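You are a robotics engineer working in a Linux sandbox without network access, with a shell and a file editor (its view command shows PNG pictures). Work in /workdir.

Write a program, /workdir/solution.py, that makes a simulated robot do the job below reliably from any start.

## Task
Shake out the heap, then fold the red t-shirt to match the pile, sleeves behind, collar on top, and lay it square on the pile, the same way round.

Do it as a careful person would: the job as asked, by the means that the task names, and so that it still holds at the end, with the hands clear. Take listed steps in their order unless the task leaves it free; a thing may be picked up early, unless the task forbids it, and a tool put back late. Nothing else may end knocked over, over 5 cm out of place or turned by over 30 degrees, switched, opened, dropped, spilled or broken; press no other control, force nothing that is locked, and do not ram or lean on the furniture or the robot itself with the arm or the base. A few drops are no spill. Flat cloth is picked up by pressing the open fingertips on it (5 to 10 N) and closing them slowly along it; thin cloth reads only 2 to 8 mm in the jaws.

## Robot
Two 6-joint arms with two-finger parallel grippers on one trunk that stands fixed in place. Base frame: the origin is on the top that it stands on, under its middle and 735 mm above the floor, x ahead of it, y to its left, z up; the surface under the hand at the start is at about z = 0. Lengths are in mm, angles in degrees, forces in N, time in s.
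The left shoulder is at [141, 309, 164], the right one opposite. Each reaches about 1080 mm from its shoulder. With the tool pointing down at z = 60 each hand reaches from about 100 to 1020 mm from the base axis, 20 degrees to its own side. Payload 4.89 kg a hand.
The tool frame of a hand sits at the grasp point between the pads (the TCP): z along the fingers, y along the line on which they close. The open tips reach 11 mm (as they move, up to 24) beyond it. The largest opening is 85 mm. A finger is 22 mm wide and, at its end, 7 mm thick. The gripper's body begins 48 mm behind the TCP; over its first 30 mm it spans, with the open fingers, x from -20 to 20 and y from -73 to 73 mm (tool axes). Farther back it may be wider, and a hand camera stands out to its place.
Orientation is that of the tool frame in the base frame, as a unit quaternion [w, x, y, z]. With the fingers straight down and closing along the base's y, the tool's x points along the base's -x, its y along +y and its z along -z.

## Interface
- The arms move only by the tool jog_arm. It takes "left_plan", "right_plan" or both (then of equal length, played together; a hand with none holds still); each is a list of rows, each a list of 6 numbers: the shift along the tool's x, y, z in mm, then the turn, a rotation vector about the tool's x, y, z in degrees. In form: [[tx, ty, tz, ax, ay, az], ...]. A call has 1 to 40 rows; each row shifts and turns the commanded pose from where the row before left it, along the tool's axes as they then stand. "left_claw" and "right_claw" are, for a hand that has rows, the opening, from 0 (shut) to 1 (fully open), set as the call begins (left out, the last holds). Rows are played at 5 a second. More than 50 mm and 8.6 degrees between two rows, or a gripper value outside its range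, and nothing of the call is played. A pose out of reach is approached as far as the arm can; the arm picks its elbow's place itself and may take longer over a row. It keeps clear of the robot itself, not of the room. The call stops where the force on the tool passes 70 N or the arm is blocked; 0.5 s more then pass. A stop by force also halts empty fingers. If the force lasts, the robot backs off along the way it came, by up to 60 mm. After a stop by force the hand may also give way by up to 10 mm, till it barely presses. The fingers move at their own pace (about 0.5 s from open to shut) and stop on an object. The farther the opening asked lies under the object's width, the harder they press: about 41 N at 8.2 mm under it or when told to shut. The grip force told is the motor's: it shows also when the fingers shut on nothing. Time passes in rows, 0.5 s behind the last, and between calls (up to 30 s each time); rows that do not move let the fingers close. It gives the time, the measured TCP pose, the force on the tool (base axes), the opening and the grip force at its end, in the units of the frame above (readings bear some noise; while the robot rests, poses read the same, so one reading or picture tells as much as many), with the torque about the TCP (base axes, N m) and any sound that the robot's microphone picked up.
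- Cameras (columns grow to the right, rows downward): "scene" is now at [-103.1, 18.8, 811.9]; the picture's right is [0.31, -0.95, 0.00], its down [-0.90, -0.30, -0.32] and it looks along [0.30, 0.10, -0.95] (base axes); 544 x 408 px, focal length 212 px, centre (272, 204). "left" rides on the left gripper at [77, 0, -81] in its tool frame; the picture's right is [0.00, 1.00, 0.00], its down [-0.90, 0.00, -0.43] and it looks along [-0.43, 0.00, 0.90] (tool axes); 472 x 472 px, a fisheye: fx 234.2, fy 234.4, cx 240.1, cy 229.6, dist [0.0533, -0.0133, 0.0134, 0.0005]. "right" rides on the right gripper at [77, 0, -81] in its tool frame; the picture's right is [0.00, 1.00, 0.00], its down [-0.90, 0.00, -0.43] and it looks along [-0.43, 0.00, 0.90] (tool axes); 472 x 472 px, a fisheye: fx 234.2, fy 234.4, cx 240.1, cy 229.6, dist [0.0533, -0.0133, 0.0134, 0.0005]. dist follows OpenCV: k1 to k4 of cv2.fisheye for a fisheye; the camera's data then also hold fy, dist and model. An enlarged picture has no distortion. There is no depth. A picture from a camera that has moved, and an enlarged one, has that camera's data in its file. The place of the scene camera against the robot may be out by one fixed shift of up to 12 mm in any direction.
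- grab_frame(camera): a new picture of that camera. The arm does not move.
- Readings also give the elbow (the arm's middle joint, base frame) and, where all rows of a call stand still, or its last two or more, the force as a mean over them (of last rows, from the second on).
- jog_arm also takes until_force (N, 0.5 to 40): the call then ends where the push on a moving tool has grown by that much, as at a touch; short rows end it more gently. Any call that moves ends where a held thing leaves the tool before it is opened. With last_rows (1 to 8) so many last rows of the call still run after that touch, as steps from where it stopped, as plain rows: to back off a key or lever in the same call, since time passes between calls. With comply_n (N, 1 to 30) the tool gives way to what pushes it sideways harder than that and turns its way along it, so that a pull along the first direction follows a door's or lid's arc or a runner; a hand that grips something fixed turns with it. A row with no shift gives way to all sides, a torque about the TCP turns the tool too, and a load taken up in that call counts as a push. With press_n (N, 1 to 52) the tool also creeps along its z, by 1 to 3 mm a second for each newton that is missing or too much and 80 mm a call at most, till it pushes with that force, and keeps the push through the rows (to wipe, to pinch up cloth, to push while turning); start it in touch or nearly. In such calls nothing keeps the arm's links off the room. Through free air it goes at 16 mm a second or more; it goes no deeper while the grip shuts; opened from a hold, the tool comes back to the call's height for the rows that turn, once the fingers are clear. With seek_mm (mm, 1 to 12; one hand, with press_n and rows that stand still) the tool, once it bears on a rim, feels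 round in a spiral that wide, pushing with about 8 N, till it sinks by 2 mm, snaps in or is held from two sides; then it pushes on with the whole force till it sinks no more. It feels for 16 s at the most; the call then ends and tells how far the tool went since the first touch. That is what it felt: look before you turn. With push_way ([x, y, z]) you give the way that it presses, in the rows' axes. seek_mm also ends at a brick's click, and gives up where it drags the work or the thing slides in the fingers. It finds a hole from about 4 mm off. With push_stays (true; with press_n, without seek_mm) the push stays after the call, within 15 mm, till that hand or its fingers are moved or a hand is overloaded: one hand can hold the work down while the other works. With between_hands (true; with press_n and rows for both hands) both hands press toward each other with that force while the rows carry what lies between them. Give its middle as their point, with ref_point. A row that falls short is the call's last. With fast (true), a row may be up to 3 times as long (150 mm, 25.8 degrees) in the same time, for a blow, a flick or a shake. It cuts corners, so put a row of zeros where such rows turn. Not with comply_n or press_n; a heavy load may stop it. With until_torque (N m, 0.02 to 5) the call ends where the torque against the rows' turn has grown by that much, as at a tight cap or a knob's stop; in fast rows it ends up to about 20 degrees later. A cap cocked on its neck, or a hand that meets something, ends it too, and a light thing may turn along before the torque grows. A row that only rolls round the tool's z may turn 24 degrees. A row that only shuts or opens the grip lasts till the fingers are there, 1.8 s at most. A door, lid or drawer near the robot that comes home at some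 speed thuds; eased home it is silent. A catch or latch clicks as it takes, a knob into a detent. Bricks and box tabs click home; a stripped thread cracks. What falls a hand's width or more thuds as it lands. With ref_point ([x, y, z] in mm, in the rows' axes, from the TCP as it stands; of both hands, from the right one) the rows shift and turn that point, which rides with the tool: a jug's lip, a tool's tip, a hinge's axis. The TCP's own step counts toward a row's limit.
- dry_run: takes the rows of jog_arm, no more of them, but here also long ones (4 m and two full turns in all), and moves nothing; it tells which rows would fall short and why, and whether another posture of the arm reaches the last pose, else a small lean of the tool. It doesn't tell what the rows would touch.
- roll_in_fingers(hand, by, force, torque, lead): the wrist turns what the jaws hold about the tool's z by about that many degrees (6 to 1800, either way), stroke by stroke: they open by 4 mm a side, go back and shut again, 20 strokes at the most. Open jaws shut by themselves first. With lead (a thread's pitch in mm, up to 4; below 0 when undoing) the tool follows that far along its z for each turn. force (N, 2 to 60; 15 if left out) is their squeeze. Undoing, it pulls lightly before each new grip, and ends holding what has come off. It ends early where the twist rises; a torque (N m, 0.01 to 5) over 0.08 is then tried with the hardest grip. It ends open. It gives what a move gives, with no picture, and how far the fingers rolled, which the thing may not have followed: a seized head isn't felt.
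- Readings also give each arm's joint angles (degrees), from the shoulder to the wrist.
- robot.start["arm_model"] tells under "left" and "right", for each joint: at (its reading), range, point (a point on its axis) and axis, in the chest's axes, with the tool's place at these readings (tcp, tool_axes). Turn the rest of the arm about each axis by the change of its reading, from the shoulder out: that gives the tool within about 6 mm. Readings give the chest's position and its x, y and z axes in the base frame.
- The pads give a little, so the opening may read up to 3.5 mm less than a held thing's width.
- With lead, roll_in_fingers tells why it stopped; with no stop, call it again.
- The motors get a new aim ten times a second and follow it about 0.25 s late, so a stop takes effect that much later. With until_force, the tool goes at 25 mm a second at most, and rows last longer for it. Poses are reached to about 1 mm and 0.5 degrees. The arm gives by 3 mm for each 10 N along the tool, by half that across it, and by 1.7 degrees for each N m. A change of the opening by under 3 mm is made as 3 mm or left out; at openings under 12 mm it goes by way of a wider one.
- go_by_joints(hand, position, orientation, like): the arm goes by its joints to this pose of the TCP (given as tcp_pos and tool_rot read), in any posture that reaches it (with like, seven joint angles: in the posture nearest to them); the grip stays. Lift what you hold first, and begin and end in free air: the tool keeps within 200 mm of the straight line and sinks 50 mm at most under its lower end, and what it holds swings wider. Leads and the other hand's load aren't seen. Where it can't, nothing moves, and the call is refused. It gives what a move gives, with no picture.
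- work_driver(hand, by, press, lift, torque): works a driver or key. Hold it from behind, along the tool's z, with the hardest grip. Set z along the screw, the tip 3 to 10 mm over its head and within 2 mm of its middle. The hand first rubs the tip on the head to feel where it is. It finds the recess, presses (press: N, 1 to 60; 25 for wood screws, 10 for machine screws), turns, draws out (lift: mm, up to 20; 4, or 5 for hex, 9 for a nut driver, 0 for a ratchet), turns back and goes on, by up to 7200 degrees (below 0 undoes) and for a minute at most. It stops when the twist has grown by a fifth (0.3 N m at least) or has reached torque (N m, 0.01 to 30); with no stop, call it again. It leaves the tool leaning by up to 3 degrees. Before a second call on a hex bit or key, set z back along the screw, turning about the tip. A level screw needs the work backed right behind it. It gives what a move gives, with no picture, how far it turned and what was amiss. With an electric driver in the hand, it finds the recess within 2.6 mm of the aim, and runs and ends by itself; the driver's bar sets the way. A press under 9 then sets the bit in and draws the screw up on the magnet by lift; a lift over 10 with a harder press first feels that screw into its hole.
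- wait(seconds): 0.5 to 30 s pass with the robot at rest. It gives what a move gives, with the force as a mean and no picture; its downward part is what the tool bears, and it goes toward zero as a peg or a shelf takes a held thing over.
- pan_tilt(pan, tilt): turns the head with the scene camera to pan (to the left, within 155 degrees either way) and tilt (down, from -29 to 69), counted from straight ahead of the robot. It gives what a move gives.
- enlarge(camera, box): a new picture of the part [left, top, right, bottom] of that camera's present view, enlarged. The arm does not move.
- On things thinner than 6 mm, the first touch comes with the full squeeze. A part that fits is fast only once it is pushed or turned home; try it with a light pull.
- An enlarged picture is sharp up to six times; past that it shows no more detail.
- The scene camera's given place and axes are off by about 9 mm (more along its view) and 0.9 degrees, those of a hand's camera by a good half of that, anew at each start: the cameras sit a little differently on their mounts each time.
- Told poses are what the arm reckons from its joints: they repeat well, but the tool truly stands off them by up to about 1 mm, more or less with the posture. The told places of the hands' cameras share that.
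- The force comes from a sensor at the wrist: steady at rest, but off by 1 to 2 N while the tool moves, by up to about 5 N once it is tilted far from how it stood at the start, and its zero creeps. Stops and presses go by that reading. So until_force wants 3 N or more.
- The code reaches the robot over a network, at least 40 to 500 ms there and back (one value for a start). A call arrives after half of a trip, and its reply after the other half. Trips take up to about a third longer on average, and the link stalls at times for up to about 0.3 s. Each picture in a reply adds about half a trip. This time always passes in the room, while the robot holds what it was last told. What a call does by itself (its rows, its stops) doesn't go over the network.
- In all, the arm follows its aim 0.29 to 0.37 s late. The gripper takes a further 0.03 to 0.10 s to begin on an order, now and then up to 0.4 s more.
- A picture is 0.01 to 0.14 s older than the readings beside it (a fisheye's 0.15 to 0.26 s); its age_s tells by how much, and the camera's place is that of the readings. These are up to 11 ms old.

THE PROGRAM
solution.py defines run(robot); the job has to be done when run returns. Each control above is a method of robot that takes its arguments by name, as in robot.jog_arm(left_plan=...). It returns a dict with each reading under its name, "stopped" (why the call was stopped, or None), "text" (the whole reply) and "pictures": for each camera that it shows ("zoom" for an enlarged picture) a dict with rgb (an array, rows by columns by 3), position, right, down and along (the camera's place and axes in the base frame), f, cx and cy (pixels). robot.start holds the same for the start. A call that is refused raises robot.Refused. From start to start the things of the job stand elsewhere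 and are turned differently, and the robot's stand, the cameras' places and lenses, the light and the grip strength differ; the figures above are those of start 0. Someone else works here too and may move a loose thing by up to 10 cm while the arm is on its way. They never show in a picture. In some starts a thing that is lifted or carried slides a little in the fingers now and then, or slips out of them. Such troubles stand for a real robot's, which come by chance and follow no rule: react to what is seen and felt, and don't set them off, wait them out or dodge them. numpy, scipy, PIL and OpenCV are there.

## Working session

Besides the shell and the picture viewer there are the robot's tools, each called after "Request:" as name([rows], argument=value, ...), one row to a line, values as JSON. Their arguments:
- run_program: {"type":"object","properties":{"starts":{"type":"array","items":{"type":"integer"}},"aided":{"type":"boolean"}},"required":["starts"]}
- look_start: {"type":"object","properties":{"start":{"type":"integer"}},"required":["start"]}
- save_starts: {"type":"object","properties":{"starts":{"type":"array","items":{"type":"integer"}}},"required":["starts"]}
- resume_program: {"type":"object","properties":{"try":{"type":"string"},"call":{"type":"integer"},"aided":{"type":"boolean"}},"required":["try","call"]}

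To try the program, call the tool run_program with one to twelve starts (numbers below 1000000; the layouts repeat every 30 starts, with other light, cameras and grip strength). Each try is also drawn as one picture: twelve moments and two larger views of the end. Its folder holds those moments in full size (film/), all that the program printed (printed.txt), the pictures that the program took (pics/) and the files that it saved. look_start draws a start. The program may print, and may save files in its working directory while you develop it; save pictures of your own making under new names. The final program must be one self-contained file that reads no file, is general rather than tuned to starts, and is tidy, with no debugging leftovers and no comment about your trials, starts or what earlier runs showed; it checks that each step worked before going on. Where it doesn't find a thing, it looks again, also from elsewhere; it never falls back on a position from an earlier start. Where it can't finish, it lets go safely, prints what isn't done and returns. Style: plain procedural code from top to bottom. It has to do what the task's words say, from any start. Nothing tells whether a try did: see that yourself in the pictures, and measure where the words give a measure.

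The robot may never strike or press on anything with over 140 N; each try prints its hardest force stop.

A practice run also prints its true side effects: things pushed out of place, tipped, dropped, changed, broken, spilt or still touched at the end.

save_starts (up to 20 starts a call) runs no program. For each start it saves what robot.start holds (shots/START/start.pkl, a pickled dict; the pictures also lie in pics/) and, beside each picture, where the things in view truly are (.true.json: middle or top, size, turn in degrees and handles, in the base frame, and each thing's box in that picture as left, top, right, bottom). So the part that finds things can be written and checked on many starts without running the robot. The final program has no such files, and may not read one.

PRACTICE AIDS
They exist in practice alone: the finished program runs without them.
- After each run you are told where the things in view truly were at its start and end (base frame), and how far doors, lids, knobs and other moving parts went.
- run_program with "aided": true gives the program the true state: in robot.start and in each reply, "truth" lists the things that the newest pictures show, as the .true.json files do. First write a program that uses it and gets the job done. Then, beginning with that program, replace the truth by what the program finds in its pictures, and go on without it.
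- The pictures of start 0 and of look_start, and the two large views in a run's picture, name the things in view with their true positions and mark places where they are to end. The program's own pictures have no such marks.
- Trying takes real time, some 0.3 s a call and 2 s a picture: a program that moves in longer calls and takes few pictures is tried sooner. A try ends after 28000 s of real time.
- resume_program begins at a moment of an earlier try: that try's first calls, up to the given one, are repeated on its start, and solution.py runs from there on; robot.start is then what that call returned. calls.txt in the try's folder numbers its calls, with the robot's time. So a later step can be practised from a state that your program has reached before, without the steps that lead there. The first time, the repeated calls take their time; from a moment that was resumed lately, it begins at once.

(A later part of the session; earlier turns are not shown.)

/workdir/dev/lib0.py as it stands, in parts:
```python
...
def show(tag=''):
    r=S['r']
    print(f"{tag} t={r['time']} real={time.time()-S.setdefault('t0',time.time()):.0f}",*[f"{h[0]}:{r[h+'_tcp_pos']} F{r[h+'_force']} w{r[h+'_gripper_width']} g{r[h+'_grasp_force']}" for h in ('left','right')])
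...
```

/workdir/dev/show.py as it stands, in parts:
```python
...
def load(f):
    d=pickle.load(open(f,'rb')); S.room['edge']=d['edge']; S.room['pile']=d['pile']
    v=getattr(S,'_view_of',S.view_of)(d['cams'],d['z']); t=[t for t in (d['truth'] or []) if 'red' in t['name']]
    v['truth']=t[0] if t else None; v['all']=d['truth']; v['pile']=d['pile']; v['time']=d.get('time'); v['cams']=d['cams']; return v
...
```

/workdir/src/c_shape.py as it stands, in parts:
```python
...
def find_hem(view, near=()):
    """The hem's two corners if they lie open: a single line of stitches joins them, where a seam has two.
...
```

```bash
cd /workdir; cat src/d_open.py
```

```text
# ---------------------------------------------------------------- shaking out
# A line is where the two hands hold the cloth: x, y, z, the heading from the right to the left one, and their distance.

def line_now():
    left, right = pose("left")[0], pose("right")[0]
    return np.array([*(left + right) / 2, 90 + wrap(heading(left - right) - 90), distance(left, right)])


def twists_of(grips):
    """Each hand's yaw against the line between the two."""
    return {h: bearing(h, p) + wrap(yaw_of(rot) - bearing(h, p)) - line_now()[3] for h, (p, rot) in grips.items()}


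def on_line(line, twists, lean=0):
    """The hands' poses at the line's ends; they turn with it as far as their wrists allow."""
    poses = {}
    for h in HANDS:
        p = line[:3] + at(SIDE[h] * line[4] / 2 * along(line[3]), 0)
        yaw = np.clip(line[3] + twists[h], bearing(h, p) - 150, bearing(h, p) + 150)
        poses[h] = p, leaning(down(yaw), along(line[3] - 90), lean)
    return apart(poses)


def through(lines, twists):
    """Stations along the lines, close enough that the hands keep their distance as they go round."""
    stations, last = [], line_now()
    for line in np.array(lines, float):
        count = int(abs(line[3] - last[3]) // 35) + 1
        stations += [on_line(last + (line - last) * k / count, twists) for k in range(1, count + 1)]
        last = line
    return stations


def carry(robot, lines, twists, ease=5):
    move(robot, through(lines, twists), opening=0, ease=ease)
    check_hold(HANDS)


def lifted(by):
    return line_now() + (0, 0, by, 0, 0)


def stretch(robot, step):
    """Draws the hands apart till the cloth between them is just taut."""
    way = at(along(line_now()[3]), 0)
    slack = np.subtract(now["right_force"], now["left_force"]) @ way
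    for _ in range(20):
        pull = np.subtract(now["right_force"], now["left_force"]) @ way - slack
        if pull > 1.3 or line_now()[4] > 520:
            break
        play(robot, {h: [shifted(pose(h), SIDE[h] * way * (step if pull < 0.7 else 6))] for h in HANDS})
        check_hold(HANDS)
    return line_now()[4]


def clear_of_pile(half_width, from_x=0):
    """The y at which something of this half width lies beside the pile's board, or beside its part beyond an x."""
    board = GRID[room["board"]]
    return min(-115, board[board[:, 0] > from_x, 1].min(initial=500) - 25 - half_width)


def spot_at(tip, inset=16, way=None):
    """The point to pinch a corner at, and the way along which to shut the fingers."""
    xy = np.minimum(tip["at"] + inset * tip["inward"], (room["edge"] - 18, 450))
    way = tip["inward"] if way is None else way
    return at(xy, support(xy)), way if way @ tip["inward"] > 0 else -way


def left_and_right(a, b):
    return dict(zip(HANDS, sorted((a, b), key=lambda spot: -spot[0][1])))


def hang_by_one(robot, tips):
    """Lifts the shirt by the first of the tips in reach, shakes it and draws it out on the table."""
    pinch(robot, [{"right": spot_at(tip)} for tip in tips], 36)
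    start, yaw = pose("right")[0], yaw_of(pose("right")[1])
    rising = [shifted(pose("right"), 90 * UP), hover("right", at(start[:2] * 0.8 + WORK * 0.2, 380), yaw),
              hover("right", (410, -130, 670), 20)]
    move(robot, [{"right": p} for p in rising], opening=0, ease=3)
    shake(robot, ["right"], (-60, 0, -120), 4)
    move(robot, [{"right": hover("right", p, 0)} for p in ((410, -60, 530), (410, -550, 55), (410, -600, 15))], ease=5)
    let_go(robot, ["right"], (0, -1))
    return [pose("right")[0][:2]]


def hang_by_two(robot, pairs):
    """Lifts the shirt by the first pair of tips in reach, shakes it slack, pulls it taut and lays it out."""
    choices = [left_and_right(*(spot_at(tip, way=along(heading(a["at"] - b["at"]) + 90)) for tip in (a, b))) for a, b in pairs]
    twists = twists_of(pinch(robot, choices, 36))
    span, y = line_now()[4], clear_of_pile(230)
    carry(robot, [lifted(100), (410, y + 30, 530, 90, min(span - 10, 220))], twists, ease=3)
    shake(robot, HANDS, (-50, 0, -110), 3)
    carry(robot, [(400, y, 470, 90, span - 15)], twists, ease=3)
    span = stretch(robot, 14)
    shake(robot, HANDS, (-25, 0, -70), 2)
    y, end = clear_of_pile(max(span / 2 + 35, 215)), room["edge"] - 50
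    drop = 400 if span < 380 else 330
    carry(robot, [(end - drop + 20, y, drop + 10, 90, span)], twists)
    carry(robot, [(end - 50, y, 52, 90, span), (end, y, 8, 90, span)], twists)
    let_go(robot, HANDS, (1, 0))
    return [pose(h)[0][:2] for h in HANDS]


def hang_by_shoulders(robot, view, frame):
    """Lets the hem hang free, so that the front and the back come to lie in line with each other."""
    outline = to_frame(frame, view["outline"])
    tops = [(outline[np.abs(outline[:, 1] - v) < 6, 0].max(initial=300), v) for v in (120, -120)]
    return hang_by_two(robot, [[{"at": top, "inward": -along(frame[2])} for top in to_table(frame, tops)]])


def hang_by_hem(robot, view, corners):
    """Lifts the shirt by its hem, shakes it and draws it over the table's edge till it lies on its front.

    Where that would need crossed arms it is laid down sideways, from where the hands can take it the other way round.
    """
    toward_collar = frame_on(view, corners)[2]
    line = toward_collar + (-90 if view["front"] else 90)
    if DIAG: spots = [spot_at(corner, 15) for corner in corners]
    else: spots = [spot_at(corner, 21, along(toward_collar)) for corner in corners]
    left, right = sorted(spots, key=lambda spot: -spot[0][:2] @ along(line))
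    choices = [{"left": left, "right": right}, {"left": right, "right": left}]
    grips = pinch(robot, choices if abs(wrap(line - 85)) < 115 else choices[1:], 32)
    twists, y = twists_of(grips), min(clear_of_pile(165), clear_of_pile(205, from_x=400))
    carry(robot, [lifted(100), (440, y - 20, 490, 90, line_now()[4] - 12)], twists)
    span = stretch(robot, 7)
    shake(robot, HANDS, (0, 0, -70), 2)
    if distance(grips["left"][0], left[0]) < distance(grips["left"][0], right[0]):
        beyond, end = room["edge"] + 45, room["edge"] - SHIRT_LENGTH + 14
        carry(robot, [(beyond, y, 470, 90, span), (beyond, y, LOW, 90, span)], twists)
        carry(robot, [(end + 110, y, 45, 90, span), (end + 40, y, 25, 90, span), (end, y, 6, 90, span)], twists)
        let_go(robot, HANDS, (-1, 0))
        return [pose(h)[0][:2] for h in HANDS]
    for line in (165, 15, 150, 30):
        way = along(line + 90) * np.sign(along(line + 90)[1])
        lines = [(*((390, -90) - back * way), z, line, span) for back, z in ((350, 410), (50, 52), (0, 8))]
        try:
            stations = through(lines, twists)
        except Trouble:
            continue
        if in_reach(robot, stations):
            carry(robot, lines[:1], twists)
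            carry(robot, lines[1:], twists)
            let_go(robot, HANDS, way)
            return [pose(h)[0][:2] for h in HANDS]
    raise Trouble("the hands cannot turn the shirt round")


def open_up(robot, view, held):
    """One more go at opening the shirt by what sticks out of it; `held` is where the hands let go of it last."""
    tips = tips_of(view)
    if len(tips) < 2:
        raise Trouble("the shirt shows no corners")
    a, b = max(combinations(tips, 2), key=lambda ab: distance(ab[0]["at"], ab[1]["at"]) - 200 * (ab[0]["blunt"] + ab[1]["blunt"]))
    across = along(heading(a["at"] - b["at"]) + 90)
    for tip in tips:
        tip["depth"] = abs((tip["at"] - a["at"]) @ across)
    apexes = sorted((t for t in tips if t["depth"] > 120), key=lambda t: 250 * t["blunt"] - t["depth"])
    if apexes and distance(a["at"], b["at"]) > 330:
        pairs = [(apex, end) for apex in apexes for end in sorted((a, b), key=lambda e: distance(e["at"], apex["at"]))
                 if distance(end["at"], apex["at"]) > 200]
        return hang_by_two(robot, pairs + [(a, b)])
    if distance(a["at"], b["at"]) > 400 and len(held) < 2:
        return hang_by_two(robot, [(a, b)])
    if len(held) == 1:
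        return hang_by_one(robot, sorted(tips, key=lambda t: 200 * t["blunt"] - distance(t["at"], held[0])))
    return hang_by_one(robot, sorted(tips, key=lambda t: t["blunt"]))


def shake_out(robot, first):
    """Works the shirt open till it lies flat on its front; gives the view of it and its frame."""
    held, done = [], []
    for _ in range(ROUNDS):
        view = look(robot, WORK if done else first)
        frame = lying_flat(view, leeway=max(0, done.count("hem") - 3) / 3)
        if frame is not None:
            return view, frame
        hem = find_hem(view, held if done[-1:] == ["hem"] else ())
        stuck = (len(done) > 7 and "afresh" not in done[-8:] and done[-1] == "hem") or done[-2:] == ["mishap"] * 2
        try:
            if stuck or (not hem and done[-3:] == ["corners"] * 3):
                tips = sorted(tips_of(view), key=lambda t: t["blunt"])
                held, step = hang_by_one(robot, tips[done.count("mishap") % 3:] + tips), "afresh"
            elif not hem:
                held, step = open_up(robot, view, held), "corners"
            elif done[-1:] == ["hem"] and not view["front"] and abs(frame_on(view, hem)[2]) < 20:
                held, step = hang_by_shoulders(robot, view, frame_on(view, hem)), "shoulders"
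            else:
                held, step = hang_by_hem(robot, view, hem), "hem"
        except Trouble as trouble:
            print("trying again:", trouble)
            put_down(robot)
            held, step = [], "mishap"
        done.append(step)
    raise Trouble("the shirt would not come to lie flat")


def put_down(robot):
    """Sets whatever is still in the fingers down on the free part of the table and draws the hands up."""
    holding = [h for h in HANDS if holds(h)]
    if holding and min(pose(h)[0][2] for h in holding) > 70:
        spots = {h: WORK + ((0, SIDE[h] * 90 * (len(holding) - 1)) if h in holding else (60, SIDE[h] * 330)) for h in HANDS}
        with suppress(Trouble):
            high = {h: hover(h, at(spots[h], max(pose(h)[0][2], 250)), 0) for h in HANDS}
            move(robot, [high, high | {h: hover(h, at(spots[h] + (60, 0), 40), 0) for h in holding}], ease=3)
    for h in HANDS:
        with suppress(Trouble):
            let_go(robot, [h], opening=50)
```

```bash
cd /workdir; cat src/e_fold.py src/z_dbg.py; cat dev/show.py
```

```text
# ---------------------------------------------------------------- folding

def fold_over(robot, choices, opening):
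    """Pinches the cloth and turns it over in a low arc; each choice gives the hands a start and an end point."""
    grips = pinch(robot, [{h: (a, unit((b - a)[:2])) for h, (a, b) in choice.items()} for choice in choices], opening)
    arcs = {}
    for h, (start, rot) in grips.items():
        end = min((ends for choice in choices for ends in choice.values()), key=lambda ends: distance(ends[0], start))[1]
        onward, height = (end - start)[:2], max(0.38 * distance(start, end), 26)
        arcs[h] = [(start + (end - start) * t + UP * height * 4 * t * (1 - t), leaning(rot, onward, 40 * t))
                   for t in (1 - np.cos(np.pi * np.arange(1, 8) / 7)) / 2]
    move(robot, [apart(dict(zip(arcs, poses))) for poses in zip(*arcs.values())], opening=0)
    check_hold(grips)
    let_go(robot, grips, onward, opening=30)


def fold_side(robot, view, frame, side):
    """Folds one side, with its sleeve, onto the back."""
    ways = []
    for u, fold in ((320, PILE_WIDTH / 2 - 2), (28, PILE_WIDTH / 2 - 6)):
        v = edge_at(view, frame, side, u) - 12
        while support(to_table(frame, (u, side * (v + 10)))) > 0:
            v -= 2
        start, end = to_table(frame, [(u, side * v), (u, side * (2 * fold - v))])
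        ways.append((at(start, 0), at(end, 17)))
    fold_over(robot, [dict(zip(HANDS, ways)), dict(zip(HANDS, ways[::-1]))], 30)
    for _ in range(3):
        view = look(robot, tiles=1)
        outline = to_frame(frame, view["outline"]) * (1, side)
        u, v = outline[outline[:, 1].argmax()]
        if v < PILE_WIDTH / 2 + 14:
            return view
        start, end = to_table(frame, [(u, side * (v - 10)), (u, side * (PILE_WIDTH - v - 15))])
        fold_over(robot, [{h: (at(start, 0), at(end, 20))} for h in HANDS[::side]], 30)
    raise Trouble("a side of the shirt does not stay folded")


def fold_hem(robot, view, frame):
    """Folds the hem up onto the back, so far that the shirt will be as long as the pile; gives the way it heads."""
    near, far = to_table(frame, [(u, (edge_at(view, frame, 1, u) - edge_at(view, frame, -1, u)) / 2) for u in (45, 340)])
    frame = np.r_[near, heading(far - near)]
    outline = to_frame(frame, view["outline"])
    fold = outline[:, 0].max() - (PILE_LENGTH - GAIN_IN_TURNING) - 20
    ways = {}
    for h in HANDS:
        v = SIDE[h] * (edge_at(view, frame, SIDE[h], 0) - 24)
        u = outline[np.abs(outline[:, 1] - v) < 5, 0].min(initial=0) + 17
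        start, end = to_table(frame, [(u, v), (2 * fold - u, v)])
        ways[h] = (at(start, 0), at(end, 30))
    fold_over(robot, [ways], 36)
    return frame[2]


# ---------------------------------------------------------------- onto the pile

def lift_by_fold(robot, view, toward_collar, z):
    """Lifts the folded shirt by its fold till it hangs with its front to the robot; gives its length and the twists."""
    frame, (length, _) = rectangle(view["outline"], toward_collar)
    outline = to_frame(frame, view["outline"])
    fold = outline[outline[:, 0] < 40 - length / 2]
    spots = []
    for side in (1, -1):
        v = (fold[:, 1].max() + fold[:, 1].min()) / 2 + side * (np.ptp(fold[:, 1]) / 2 - 24)
        u = fold[np.abs(fold[:, 1] - v) < 5, 0].min(initial=40 - length / 2) + 15
        spots.append((at(to_table(frame, (u, v)), z), along(frame[2])))
    twists = twists_of(pinch(robot, [left_and_right(*spots)], 46))
    *start, _, line, span = line_now()
    rising = [(*(start + on * along(frame[2])), z + up, line, span) for on, up in ((70, 110), (130, length + 35))]
    carry(robot, rising, twists, ease=3)
    return length, twists


def lay_on_pile(robot, length, twists):
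    """Sets the hanging shirt's collar on that of the pile and lays the rest down behind it."""
    pile, high, (x, y, _, line, span) = room["pile"], PILE_TOP + length + 25, line_now()

    def over(u, z):
        return np.array([*to_table(pile, (u, 0)), z, pile[2] + 90, span])

    carry(robot, [(x, y, high, line, span), over(-length / 2 - 5, high)], twists)
    laying = ((-length / 2, length - 5, 0), (-length / 8, 0.6 * length, 15), (length / 2 - 64, 73, 30), (length / 2 - 19, 18, 30))
    move(robot, [on_line(over(u, PILE_TOP + z), twists, lean) for u, z, lean in laying], step=30, ease=3)
    check_hold(HANDS)
    let_go(robot, HANDS, along(pile[2]), opening=36)


def off_the_pile(view):
    """How far the shirt's four edges lie outside those of the pile: far, left, near and right."""
    outline = to_frame(room["pile"], view["outline"])
    return np.r_[outline.max(0), -outline.min(0)] - np.tile((PILE_LENGTH / 2, PILE_WIDTH / 2), 2)


def check_size(view, near, size):
    measured = rectangle(view["outline"], near)[1]
    if np.any(np.abs(measured - size) > 21):
        raise Trouble(f"the folded shirt measures {np.round(measured)}")


def stack(robot, toward_collar):
    """Turns the folded shirt over onto the pile, and lays it anew while it lies off the pile's edges."""
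    find_pile(robot)
    view, z = look(robot, z=14, tiles=1), 4
    check_size(view, toward_collar, (PILE_LENGTH - GAIN_IN_TURNING, PILE_WIDTH))
    for _ in range(3):
        lay_on_pile(robot, *lift_by_fold(robot, view, toward_collar, z))
        view = look(robot, room["pile"][:2], z=PILE_TOP + 14)
        if not view["front"]:
            raise Trouble("the shirt's front is not on top")
        if np.abs(off_the_pile(view)).max() < 17:
            check_size(view, room["pile"][2], (PILE_LENGTH, PILE_WIDTH))
            return
        toward_collar, z = room["pile"][2] + 180, PILE_TOP + 4
    raise Trouble("the shirt does not lie square on the pile")


def run(robot):
    note(robot.start)
    first = LOOKOUTS[1]
    for _ in range(ATTEMPTS):
        try:
            if "board" not in room:
                find_table_edge(robot)
                find_camera_error(robot)
                find_table_edge(robot)
                find_pile(robot)
            view, frame = shake_out(robot, first)
            for side in (1, -1):
                view = fold_side(robot, view, frame, side)
            stack(robot, fold_hem(robot, view, frame))
            return
        except Trouble as trouble:
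            print("this attempt failed:", trouble)
            put_down(robot)
            first = WORK
    print("not done: the shirt does not lie folded on the pile")


# ================= DEV ONLY
import time, pickle
DBG={'n':0,'t0':time.time()}
def _red():
    t=[t for t in now.get('truth',[]) if 'red' in t['name']]
    return t[0] if t else None
def _say(*a): print(f"[{now['time']:.0f}s/{time.time()-DBG['t0']:.0f}]",*a)
def _hands(): return ' '.join(f"{h[0]}:{np.round(pose(h)[0]).astype(int).tolist()} Fz{now[h+'_force'][2]} w{now[h+'_gripper_width']} g{now[h+'_grasp_force']}" for h in HANDS if now[h+'_gripper_width']<25)
_view_of=view_of
def view_of(pictures,z):
    v=_view_of(pictures,z); DBG['n']+=1; t=_red()
    pickle.dump({'cams':[{k:x for k,x in p.items()} for p in pictures],'z':z,'truth':now.get('truth'),'edge':room['edge'],'pile':room.get('pile'),'time':now['time']},open(f"view{DBG['n']:02d}.pkl",'wb'))
    _say('view',DBG['n'],'area',v['mask'].sum()//100,'front',v['front'],'open',t and t['lies_open'],'top',t and t['top_z'])
    return v
def _wrap(name,before=None,after=None):
    f=globals()[name]
    def g(*a,**k):
        if before: before(*a,**k)
        r=f(*a,**k)
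        if after: after(r,*a,**k)
        return r
    globals()[name]=g
for _n in ('hang_by_one','hang_by_two','hang_by_hem','hang_by_shoulders','fold_side','fold_hem','lay_on_pile','put_down'):
    _wrap(_n,before=lambda *a,_n=_n,**k:_say(_n))
_wrap('pinch',after=lambda r,*a,**k:_say('  pinched',_hands()))
_wrap('let_go',before=lambda *a,**k:_say('  release',_hands()))
def _hang(r,robot,*a,**k):
    note(robot.grab_frame(camera='scene')); t=_red(); _say('  span',round(r),t and t['own_corners'])
_wrap('stretch',after=_hang)
_wrap('find_table_edge',after=lambda r,robot:(_say('edge',room['edge']),robot.pan_tilt(pan=-15,tilt=45)))
_wrap('find_pile',after=lambda r,*a:_say('pile',np.round(room['pile'],1),[(t['centre'],t['yaw']-90) for t in now.get('truth',[]) if 'cream' in t['name']]))
_wrap('pile_in',after=lambda r,*a:_say('  pile size',np.round(r[1])))
_wrap('lying_flat',after=lambda r,*a,**k:r is not None and _say('flat',np.round(r,1)))

_wrap('find_camera_error',after=lambda r,*a:_say('camerr',np.round(room.get('camera error',0),1)))
_wrap('off_the_pile',after=lambda r,*a:_say('off pile',np.round(r)))
_wrap('lift_by_fold',after=lambda r,*a:_say('  lifted',round(r[0]),_hands()))
_wrap('fold_over',before=lambda robot,ch,*a:_say('  fold_over',[np.round(e[0]).astype(int).tolist() for e in ch[0].values()]))
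_run=run
def run(robot):
    global LOW,DIAG,ROUNDS,ATTEMPTS
    note(robot.start); k=int(robot.start['right_tcp_pos'][0]*10); LOW=90 if k%2 else 260; DIAG=(k//2)%3>0; _say('LOW',LOW,'DIAG',DIAG)
    ROUNDS,ATTEMPTS=9,1
    dry=robot.dry_run
    def dr(**k):
        r=dry(**k)
        if 'fall short' in r['text']: _say('  not in reach',r['text'][:90])
        return r
    try: robot.dry_run=dr
    except Exception: pass
    _run(robot)
_wrap('press',after=lambda r,robot,hands,rows,opening:opening and _say('  pressed',[(int(pose(h)[0][2]),now[h+'_force'][2]) for h in hands]))
_wrap('check_size',before=lambda view,near,size:_say('size',np.round(rectangle(view['outline'],near)[1])))
"""python3 dev/show.py view*.pkl [-c cols] [-s scale] -> /tmp/t.png ; plan views, x up, y left"""
import sys,pickle,os,argparse
sys.path.insert(0,'/workdir'); sys.path.insert(0,'/workdir/dev')
import numpy as np,cv2
import solution as S
def load(f):
    d=pickle.load(open(f,'rb')); S.room['edge']=d['edge']; S.room['pile']=d['pile']
    v=getattr(S,'_view_of',S.view_of)(d['cams'],d['z']); t=[t for t in (d['truth'] or []) if 'red' in t['name']]
    v['truth']=t[0] if t else None; v['all']=d['truth']; v['pile']=d['pile']; v['time']=d.get('time'); v['cams']=d['cams']; return v
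def px(p): return (int(round(p[1]-S.ORIGIN[1])),int(round(p[0]-S.ORIGIN[0])))
def crop(v,im,half=290):
    c=(v['outline'].min(0)+v['outline'].max(0))/2-S.ORIGIN
    big=cv2.copyMakeBorder(im,half,half,half,half,cv2.BORDER_CONSTANT); i,j=int(c[0]),int(c[1])
    return np.ascontiguousarray(big[i:i+2*half,j:j+2*half][::-1,::-1])
def tile(v,name='',half=290,draw=None,truth=True):
    im=np.ascontiguousarray(np.uint8(np.clip(v['plan'],0,255))[...,::-1])
    if truth and v['truth']:
        for k,c in enumerate(v['truth']['own_corners']): cv2.circle(im,px(c),5,(0,255,0) if k<2 else (255,100,0),2)
        cv2.circle(im,px(v['truth']['neck']),5,(255,255,255),2)
    if draw: draw(im)
    im=crop(v,im,half); c=(v['outline'].min(0)+v['outline'].max(0))/2
    s=f"{name} a{v['mask'].sum()//100} c{int(c[0])},{int(c[1])}"
    cv2.putText(im,s,(3,20),0,0.7,(0,0,0),4); cv2.putText(im,s,(3,20),0,0.7,(0,255,255),2); return im
def save(ims,cols,scale,out='/tmp/t.png'):
    ims=[cv2.resize(i,None,fx=scale,fy=scale,interpolation=cv2.INTER_AREA if scale<1 else cv2.INTER_CUBIC) for i in ims]; cols=min(cols,len(ims))
    while len(ims)%cols: ims.append(np.zeros_like(ims[0]))
    cv2.imwrite(out,np.vstack([np.hstack(ims[i:i+cols]) for i in range(0,len(ims),cols)]))
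def nm(f): return os.path.basename(os.path.dirname(os.path.abspath(f))).replace('_start','s')+'/'+os.path.basename(f)[4:-4]
if __name__=='__main__':
    p=argparse.ArgumentParser(); p.add_argument('files',nargs='+'); p.add_argument('-c',type=int,default=4); p.add_argument('-s',type=float,default=0.6); p.add_argument('-r',type=int,default=290); p.add_argument('-o',default='/tmp/t.png'); p.add_argument('-n',action='store_true')
    a=p.parse_args(); save([tile(load(f),nm(f),a.r,truth=not a.n) for f in a.files],a.c,a.s,a.o)
```

```bash
cd /workdir; for d in runs/021_start*; do echo "$d $(head -1 $d/printed.txt) | $(grep -oE 'hang_by_[a-z]+|put_down' $d/printed.txt | sed 's/hang_by_//' | tr '\n' ' ')"; done; python3 dev/show.py $(for d in runs/021_start*; do ls $d/view*.pkl | tail -1; done) -c 4 -s 1.3 -r 160 -n
```

```text
runs/021_start30 [0s/0] LOW 90 DIAG False | one two hem 
runs/021_start31 [0s/0] LOW 90 DIAG True | one two hem hem 
runs/021_start32 [0s/0] LOW 260 DIAG True | one two hem shoulders two hem shoulders two hem 
runs/021_start33 [0s/0] LOW 90 DIAG True | one two hem shoulders two hem shoulders two 
runs/021_start34 [0s/0] LOW 90 DIAG True | one two two hem hem shoulders two 
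runs/021_start35 [0s/0] LOW 90 DIAG True | one two hem put_down one two two hem shoulders two hem put_down put_down 
runs/021_start36 [0s/0] LOW 90 DIAG True | one two hem hem hem shoulders two 
runs/021_start37 [0s/0] LOW 90 DIAG False | one two hem shoulders two 
runs/021_start38 [0s/0] LOW 90 DIAG False | one two hem shoulders two hem shoulders two put_down 
runs/021_start39 [0s/0] LOW 260 DIAG False | one two hem 
runs/021_start40 [0s/0] LOW 90 DIAG True | one two hem shoulders two hem shoulders two hem 
runs/021_start41 [0s/0] LOW 260 DIAG False | one two hem shoulders two 
```

View /tmp/t.png

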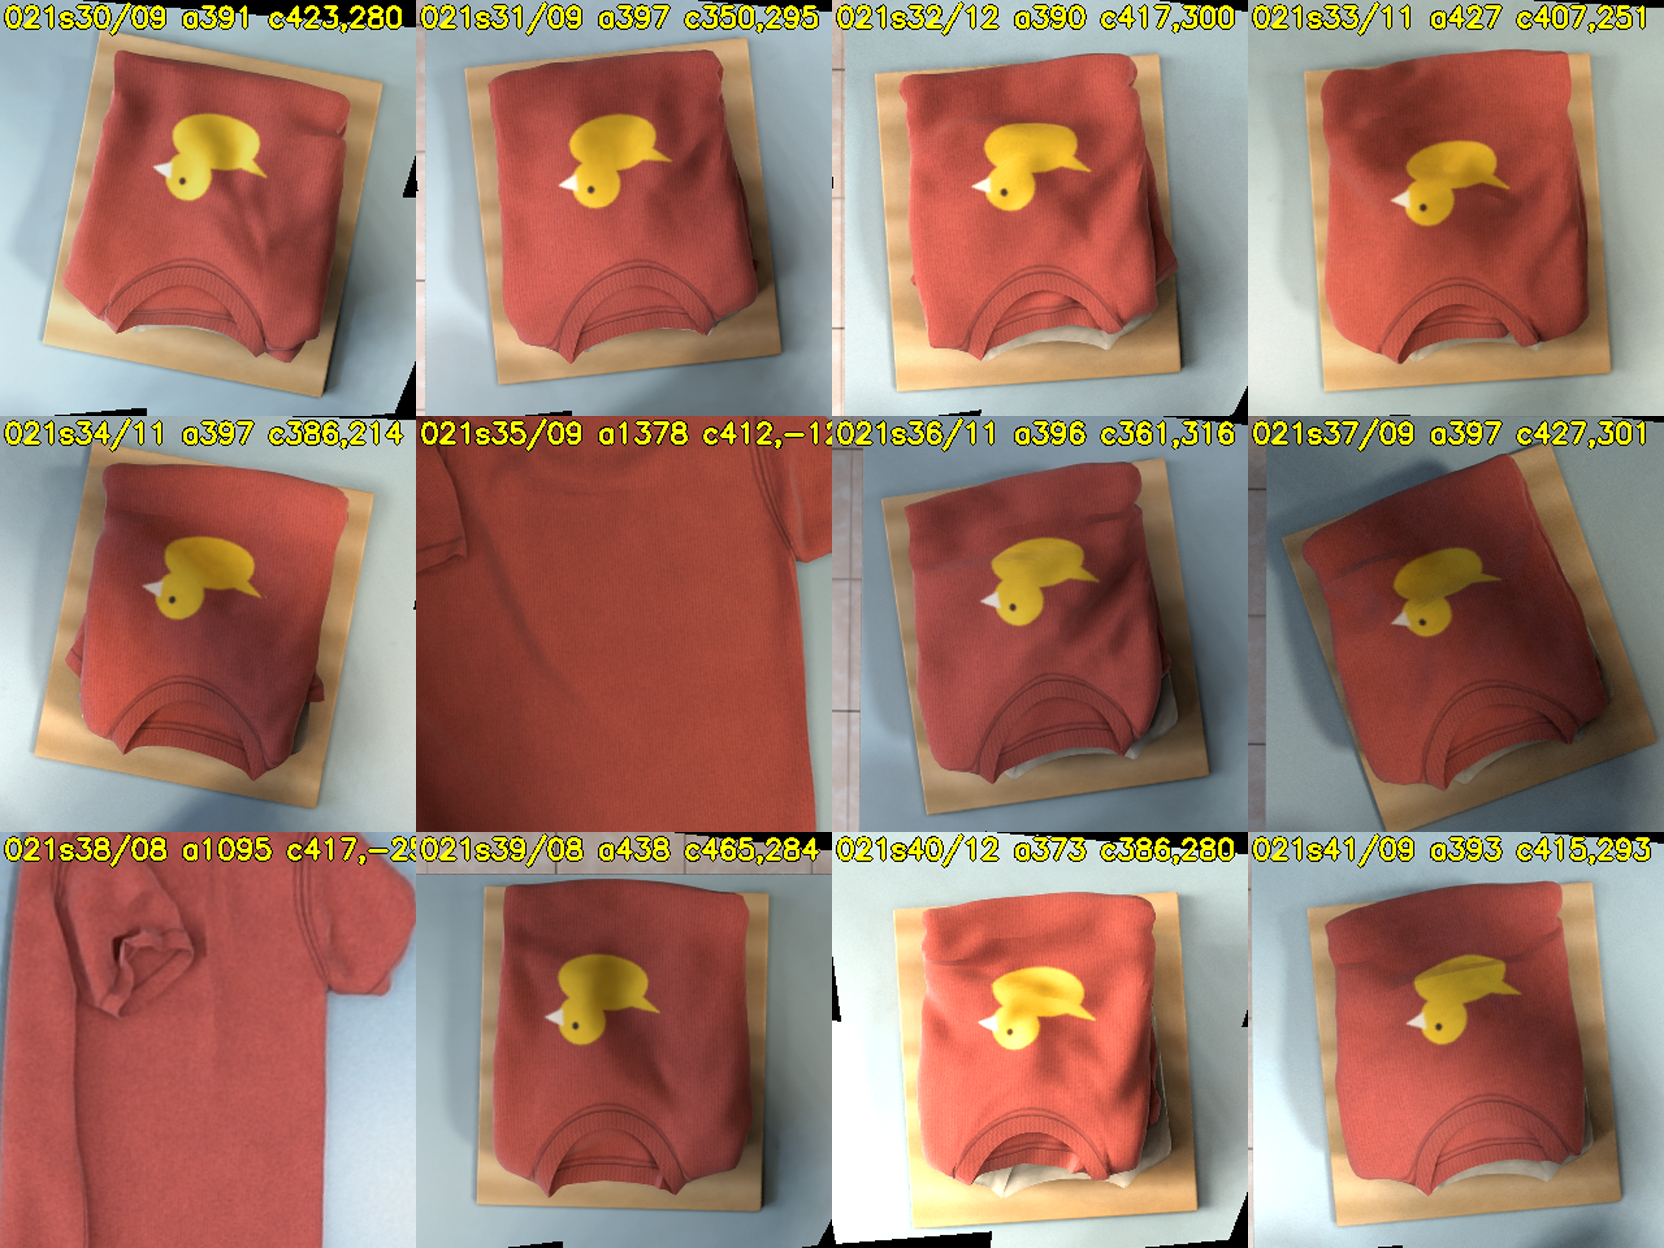

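```bash
cd /workdir; ls runs/021_start38 runs/021_start38/film; cat runs/021_start38/printed.txt | tail -32; tail -8 runs/021_start38/calls.txt | cut -c1-400
```

```text
runs/021_start38:
calls.txt
film
film.png
pics
printed.txt
solution.py
view01.pkl
view02.pkl
view03.pkl
view04.pkl
view05.pkl
view06.pkl
view07.pkl
view08.pkl

runs/021_start38/film:
00_0s.png
01_16s.png
02_34s.png
03_62s.png
04_81s.png
05_101s.png
06_119s.png
07_143s.png
08_168s.png
09_205s.png
10_233s.png
11_274s.png
[157s/2326]   release l:[571, -64, 8] Fz0.7 w4.8 g15.9 r:[571, -316, 8] Fz0.0 w3.2 g26.3
[162s/2375] view 5 area 1334 front False open 0.87 top 32.0
[162s/2375] hang_by_hem
[170s/2418]   pressed [(2, 9.5), (7, 1.5)]
[172s/2450]   pressed [(2, 8.5), (6, 7.3)]
[178s/2545]   pinched l:[223, -47, 3] Fz6.9 w4.4 g6.6 r:[221, -326, 7] Fz10.3 w3.2 g26.1
[183s/2597]   span 277 [[439.0, -334.0, 489.0], [439.0, -44.0, 485.0], [435.0, -22.0, 151.0], [418.0, -356.0, 166.0]]
[193s/2713]   release l:[207, -34, 8] Fz0.3 w4.0 g6.2 r:[209, -311, 8] Fz6.4 w3.2 g26.2
[199s/2759] view 6 area 1315 front False open 0.85 top 30.0
[199s/2759] hang_by_shoulders
[199s/2759] hang_by_two
[207s/2794]   pressed [(3, 7.3), (1, 9.6)]
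[209s/2814]   pinched l:[570, -45, 4] Fz6.5 w2.9 g25.6 r:[571, -283, 3] Fz7.7 w3.2 g26.1
[219s/2929]   span 276 [[410.0, -345.0, 100.0], [396.0, -63.0, 91.0], [415.0, -11.0, 376.0], [446.0, -401.0, 402.0]]
[228s/3007]   release l:[573, -51, 11] Fz0.3 w2.9 g26.1 r:[573, -332, 10] Fz0.3 w3.2 g25.9
[233s/3036] view 7 area 1407 front False open 0.92 top 26.0
[233s/3037] flat [ 199.9 -192.    -2.5]
[233s/3037] fold_side
[233s/3037]   fold_over [[529, -1, 0], [234, -47, 0]]
[240s/3058]   pressed [(2, 8.7), (2, 8.5)]
[242s/3072]   pinched l:[531, -2, 3] Fz8.1 w2.1 g25.8 r:[235, -46, 3] Fz6.0 w2.5 g26.1
[245s/3099]   release l:[517, -226, 13] Fz0.5 w2.1 g26.0 r:[229, -164, 13] Fz0.2 w2.5 g26.2
[251s/3123] view 8 area 1095 front False open 0.72 top 28.0
[251s/3123] fold_side
[251s/3123]   fold_over [[511, -407, 0], [222, -331, 0]]
[260s/3167]   pressed [(6, 7.8), (4, 9.6)]
[266s/3241]   pinched l:[510, -406, 7] Fz8.0 w3.6 g6.7 r:[222, -331, 6] Fz11.1 w2.5 g25.2
this attempt failed: stopped in row 12 (left hand): the arm was blocked; the commanded pose is now the measured one
[269s/3279] put_down
[269s/3279]   release l:[518, -194, 22] Fz0.6 w3.2 g6.1 r:[225, -233, 17] Fz0.1 w2.5 g25.9
[271s/3302]   release r:[225, -233, 17] Fz-0.3 w2.5 g25.8
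not done: the shirt does not lie folded on the pile
141 251.6 s enlarge
142 252.0 s dry_run
143 257.8 s jog_arm
144 259.9 s jog_arm
145 265.9 s jog_arm
146 269.3 s jog_arm
147 271.4 s jog_arm
148 273.5 s jog_arm
```

```bash
cd /workdir; cat runs/021_start35/printed.txt | cut -c1-230
```

```text
[0s/0] LOW 90 DIAG True
[3s/8] edge 620.0
[16s/38] camerr [-1.2 -1.   6.8]
[21s/49] edge 619.0
[26s/62]   pile size [220. 186.]
[26s/62] pile [423.7 260.9   5.8] [([423.0, 260.0, 41.0], 6.0)]
[30s/76] view 1 area 296 front False open 0.21 top 111.0
[30s/77] hang_by_one
[36s/135]   pressed [(3, 6.0)]
[37s/171]   pinched r:[171, 29, 4] Fz7.9 w2.8 g30.6
[52s/474]   release r:[409, -601, 15] Fz0.5 w2.8 g30.6
[57s/526] view 2 area 635 front False open 0.43 top 42.0
[57s/526] hang_by_two
[65s/591]   pressed [(3, 4.0), (1, 8.8)]
[67s/659]   pinched l:[492, -229, 4] Fz9.5 w3.9 g30.9 r:[416, -609, 3] Fz8.2 w2.8 g31.0
[78s/904]   span 427 [[365.0, 128.0, 322.0], [385.0, -131.0, 226.0], [400.0, -340.0, 479.0], [413.0, 97.0, 313.0]]
[86s/1093]   release l:[570, 70, 8] Fz0.9 w3.9 g31.0 r:[568, -358, 8] Fz0.5 w2.8 g31.0
[92s/1150] view 3 area 847 front False open 0.55 top 26.0
[92s/1150] hang_by_hem
[99s/1199]   pressed [(10, 0.4), (2, 6.0)]
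[101s/1227]   pressed [(9, 7.9), (2, 8.8)]
[103s/1270]   release l:[437, 126, 11] Fz8.1 w0.0 g24.9 r:[340, -146, 4] Fz9.2 w2.8 g31.0
[110s/1377]   pressed [(13, 1.1), (2, 8.5)]
[112s/1415]   pressed [(9, 8.0), (2, 6.7)]
[118s/1674]   pinched l:[441, 118, 11] Fz8.2 w1.7 g30.8 r:[348, -145, 3] Fz8.2 w4.5 g8.0
trying again: the cloth is not in the fingers
[122s/1826] put_down
[125s/1903]   release l:[454, 103, 487] Fz0.6 w0.0 g23.1 r:[411, -210, 487] Fz-0.3 w3.9 g6.7
[127s/1926]   release r:[411, -210, 487] Fz-0.4 w3.9 g7.4
[132s/2008] view 4 area 250 front False open 0.17 top 94.0
[132s/2009] hang_by_one
[138s/2071]   pressed [(5, 5.3)]
[140s/2110]   pinched r:[316, -230, 6] Fz8.3 w5.3 g30.9
[154s/2428]   release r:[412, -598, 15] Fz2.2 w4.8 g30.8
[161s/2467] view 5 area 643 front False open 0.43 top 36.0
[161s/2468] hang_by_two
[169s/2500]   pressed [(5, 5.0), (2, 6.0)]
[171s/2528]   pinched l:[496, -312, 5] Fz6.6 w2.8 g21.6 r:[447, -632, 4] Fz8.2 w2.5 g30.9
[183s/2679]   span 377 [[413.0, 121.0, 273.0], [412.0, 18.0, 404.0], [403.0, -289.0, 487.0], [380.0, -91.0, 71.0]]
[191s/2761]   release l:[569, 71, 9] Fz1.8 w2.8 g22.2 r:[569, -306, 9] Fz1.3 w2.5 g31.3
[196s/2787] view 6 area 1283 front False open 0.84 top 30.0
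[196s/2788] hang_by_two
[203s/2815]   pressed [(16, 1.9), (1, 9.3)]
[205s/2830]   pressed [(11, 3.2), (1, 8.6)]
[206s/2851]   pinched l:[409, 127, 12] Fz8.3 w2.5 g30.8 r:[190, -74, 3] Fz8.0 w2.5 g30.8
[216s/2935]   span 338 [[400.0, 42.0, 472.0], [389.0, 83.0, 183.0], [426.0, -154.0, 19.0], [399.0, -311.0, 469.0]]
[224s/2994]   release l:[569, 54, 8] Fz1.1 w2.5 g30.4 r:[568, -285, 8] Fz0.5 w2.5 g31.4
[230s/3016] view 7 area 1286 front True open 0.84 top 36.0
[230s/3017] hang_by_hem
[238s/3039]   pressed [(2, 6.0), (2, 7.9)]
[240s/3055]   pinched l:[301, 86, 3] Fz8.1 w2.8 g31.0 r:[569, 48, 4] Fz7.4 w2.5 g31.0
[247s/3125]   span 297 [[443.0, -278.0, 488.0], [446.0, 6.0, 488.0], [470.0, -1.0, 159.0], [410.0, -315.0, 157.0]]
[257s/3209]   release l:[205, 35, 7] Fz2.1 w2.5 g30.7 r:[205, -264, 8] Fz3.6 w2.5 g30.7
[264s/3244] view 8 area 1294 front False open 0.84 top 39.0
[264s/3245] hang_by_shoulders
[264s/3245] hang_by_two
[271s/3268]   pressed [(1, 6.9), (1, 9.1)]
[273s/3287]   pinched l:[551, -4, 3] Fz9.5 w3.1 g30.9 r:[537, -242, 3] Fz7.9 w2.8 g31.2
[282s/3362]   span 251 [[392.0, -266.0, 98.0], [412.0, 19.0, 96.0], [360.0, 1.0, 384.0], [383.0, -313.0, 406.0]]
[291s/3421]   release l:[569, 11, 8] Fz0.8 w3.1 g30.9 r:[568, -238, 9] Fz0.4 w2.8 g30.9
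[296s/3445] view 9 area 1378 front False open 0.9 top 30.0
[296s/3445] hang_by_hem
[304s/3465]   pressed [(2, 7.1), (8, 1.4)]
[306s/3473]   pressed [(2, 6.4), (6, 8.7)]
[308s/3492]   pinched l:[226, 27, 3] Fz8.3 w3.9 g31.0 r:[214, -260, 7] Fz6.2 w1.7 g30.9
trying again: the cloth is not in the fingers
[312s/3521] put_down
[315s/3545]   release l:[421, -190, 340] Fz0.3 w3.6 g30.5 r:[461, -520, 485] Fz0.4 w0.0 g23.6
[317s/3561]   release r:[461, -520, 485] Fz0.5 w0.0 g24.4
this attempt failed: the shirt would not come to lie flat
[319s/3565] put_down
[319s/3565]   release 
[321s/3567]   release 
not done: the shirt does not lie folded on the pile
```

```bash
cd /workdir; cat dev/sub.py; cat src/z_probe.py | head -30; python3 - <<'E'
import sys; sys.path.insert(0,'dev')
import show, numpy as np
S=show.S
v=show.load('runs/021_start35/view09.pkl'); h=S.find_hem(v); print([(c['at'],c['inward']) for c in h])
v=show.load('runs/021_start35/view03.pkl'); h=S.find_hem(v); print([(c['at'],c['inward']) for c in h], v['front'])
E
python3 dev/show.py runs/021_start35/view0[3-9].pkl runs/021_start38/view0[3-8].pkl -c 5 -s 0.56 -n
```

```text
def sub(f,a,b):
    s=open(f).read(); assert a in s,(f,a); open(f,'w').write(s.replace(a,b))

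import pickle,time
def run(robot):
    note(robot.start)
    def say(tag,t0): print(tag,round(now['time']-t0,1),'s',now['stopped'],*[f"{h[0]}:{np.round(pose(h)[0],1).tolist()} F{now[h+'_force']} w{now[h+'_gripper_width']} g{now[h+'_grasp_force']}" for h in HANDS])
    for pitch in (0,30):
        g={'left':(np.array([400.,-50,0]),down(90,-pitch)),'right':(np.array([400.,-350,0]),down(-90,-pitch))}
        move(robot,[{h:shifted(x,150*UP) for h,x in g.items()},{h:shifted(x,(10+11*np.sin(np.radians(pitch)))*UP) for h,x in g.items()}],34)
        say('near',now['time'])
        for n,claw in ((4,34),(3,34),(2,20),(2,0),(2,0)):
            t=now['time']; note(robot.jog_arm(left_plan=[[0]*6]*n,right_plan=[[0]*6]*n,left_claw=claw/85,right_claw=claw/85,press_n=7)); say(f'press {n} {claw}',t)
        print(now['text'][:600])
        t=now['time']; note(robot.wait(seconds=1)); say('wait',t)
        nudge(robot,HANDS,[20*UP,60*UP]); say('up',t)
    move(robot,[{'left':hover('left',(450,300,300),0),'right':hover('right',(450,-400,300),0)}],10)
    rng=np.random.default_rng(0); out=[]; t0=time.time()
    while len(out)<420 and time.time()-t0<600:
        c=np.array([rng.uniform(230,560),rng.uniform(-420,330),rng.choice([30,70,280,480])]); a=rng.uniform(10,170) if rng.random()<.4 else rng.uniform(70,125); s=rng.uniform(120,320)
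        try: st={h:within_reach(h,c+at(SIDE[h]*s/2*along(a),0),leaning(down(a+rng.choice([0,180,0,180,90,-90])+rng.normal(0,10)),along(rng.uniform(0,360)),rng.choice([0,0,15,30]))) for h in HANDS}
        except Trouble: continue
        paths=route([st],step=200,turn=45)
        try: t=robot.dry_run(**{h+'_plan':as_rows(h,p) for h,p in paths.items()})['text']
        except robot.Refused as e: continue
        out.append(({h:[(p,r.as_quat()) for p,r in paths[h]] for h in HANDS},t))
    pickle.dump(out,open('probe.pkl','wb')); print(len(out),time.time()-t0)
[(array([219.,  42.]), array([ 0.37245375, -0.9280507 ], dtype=float32)), (array([ 203., -271.]), array([0.6333404, 0.7738733], dtype=float32))]
[(array([428., 140.]), array([ 0.46879536, -0.8833067 ], dtype=float32)), (array([ 324., -152.]), array([0.9609567 , 0.27669853], dtype=float32))] False
```

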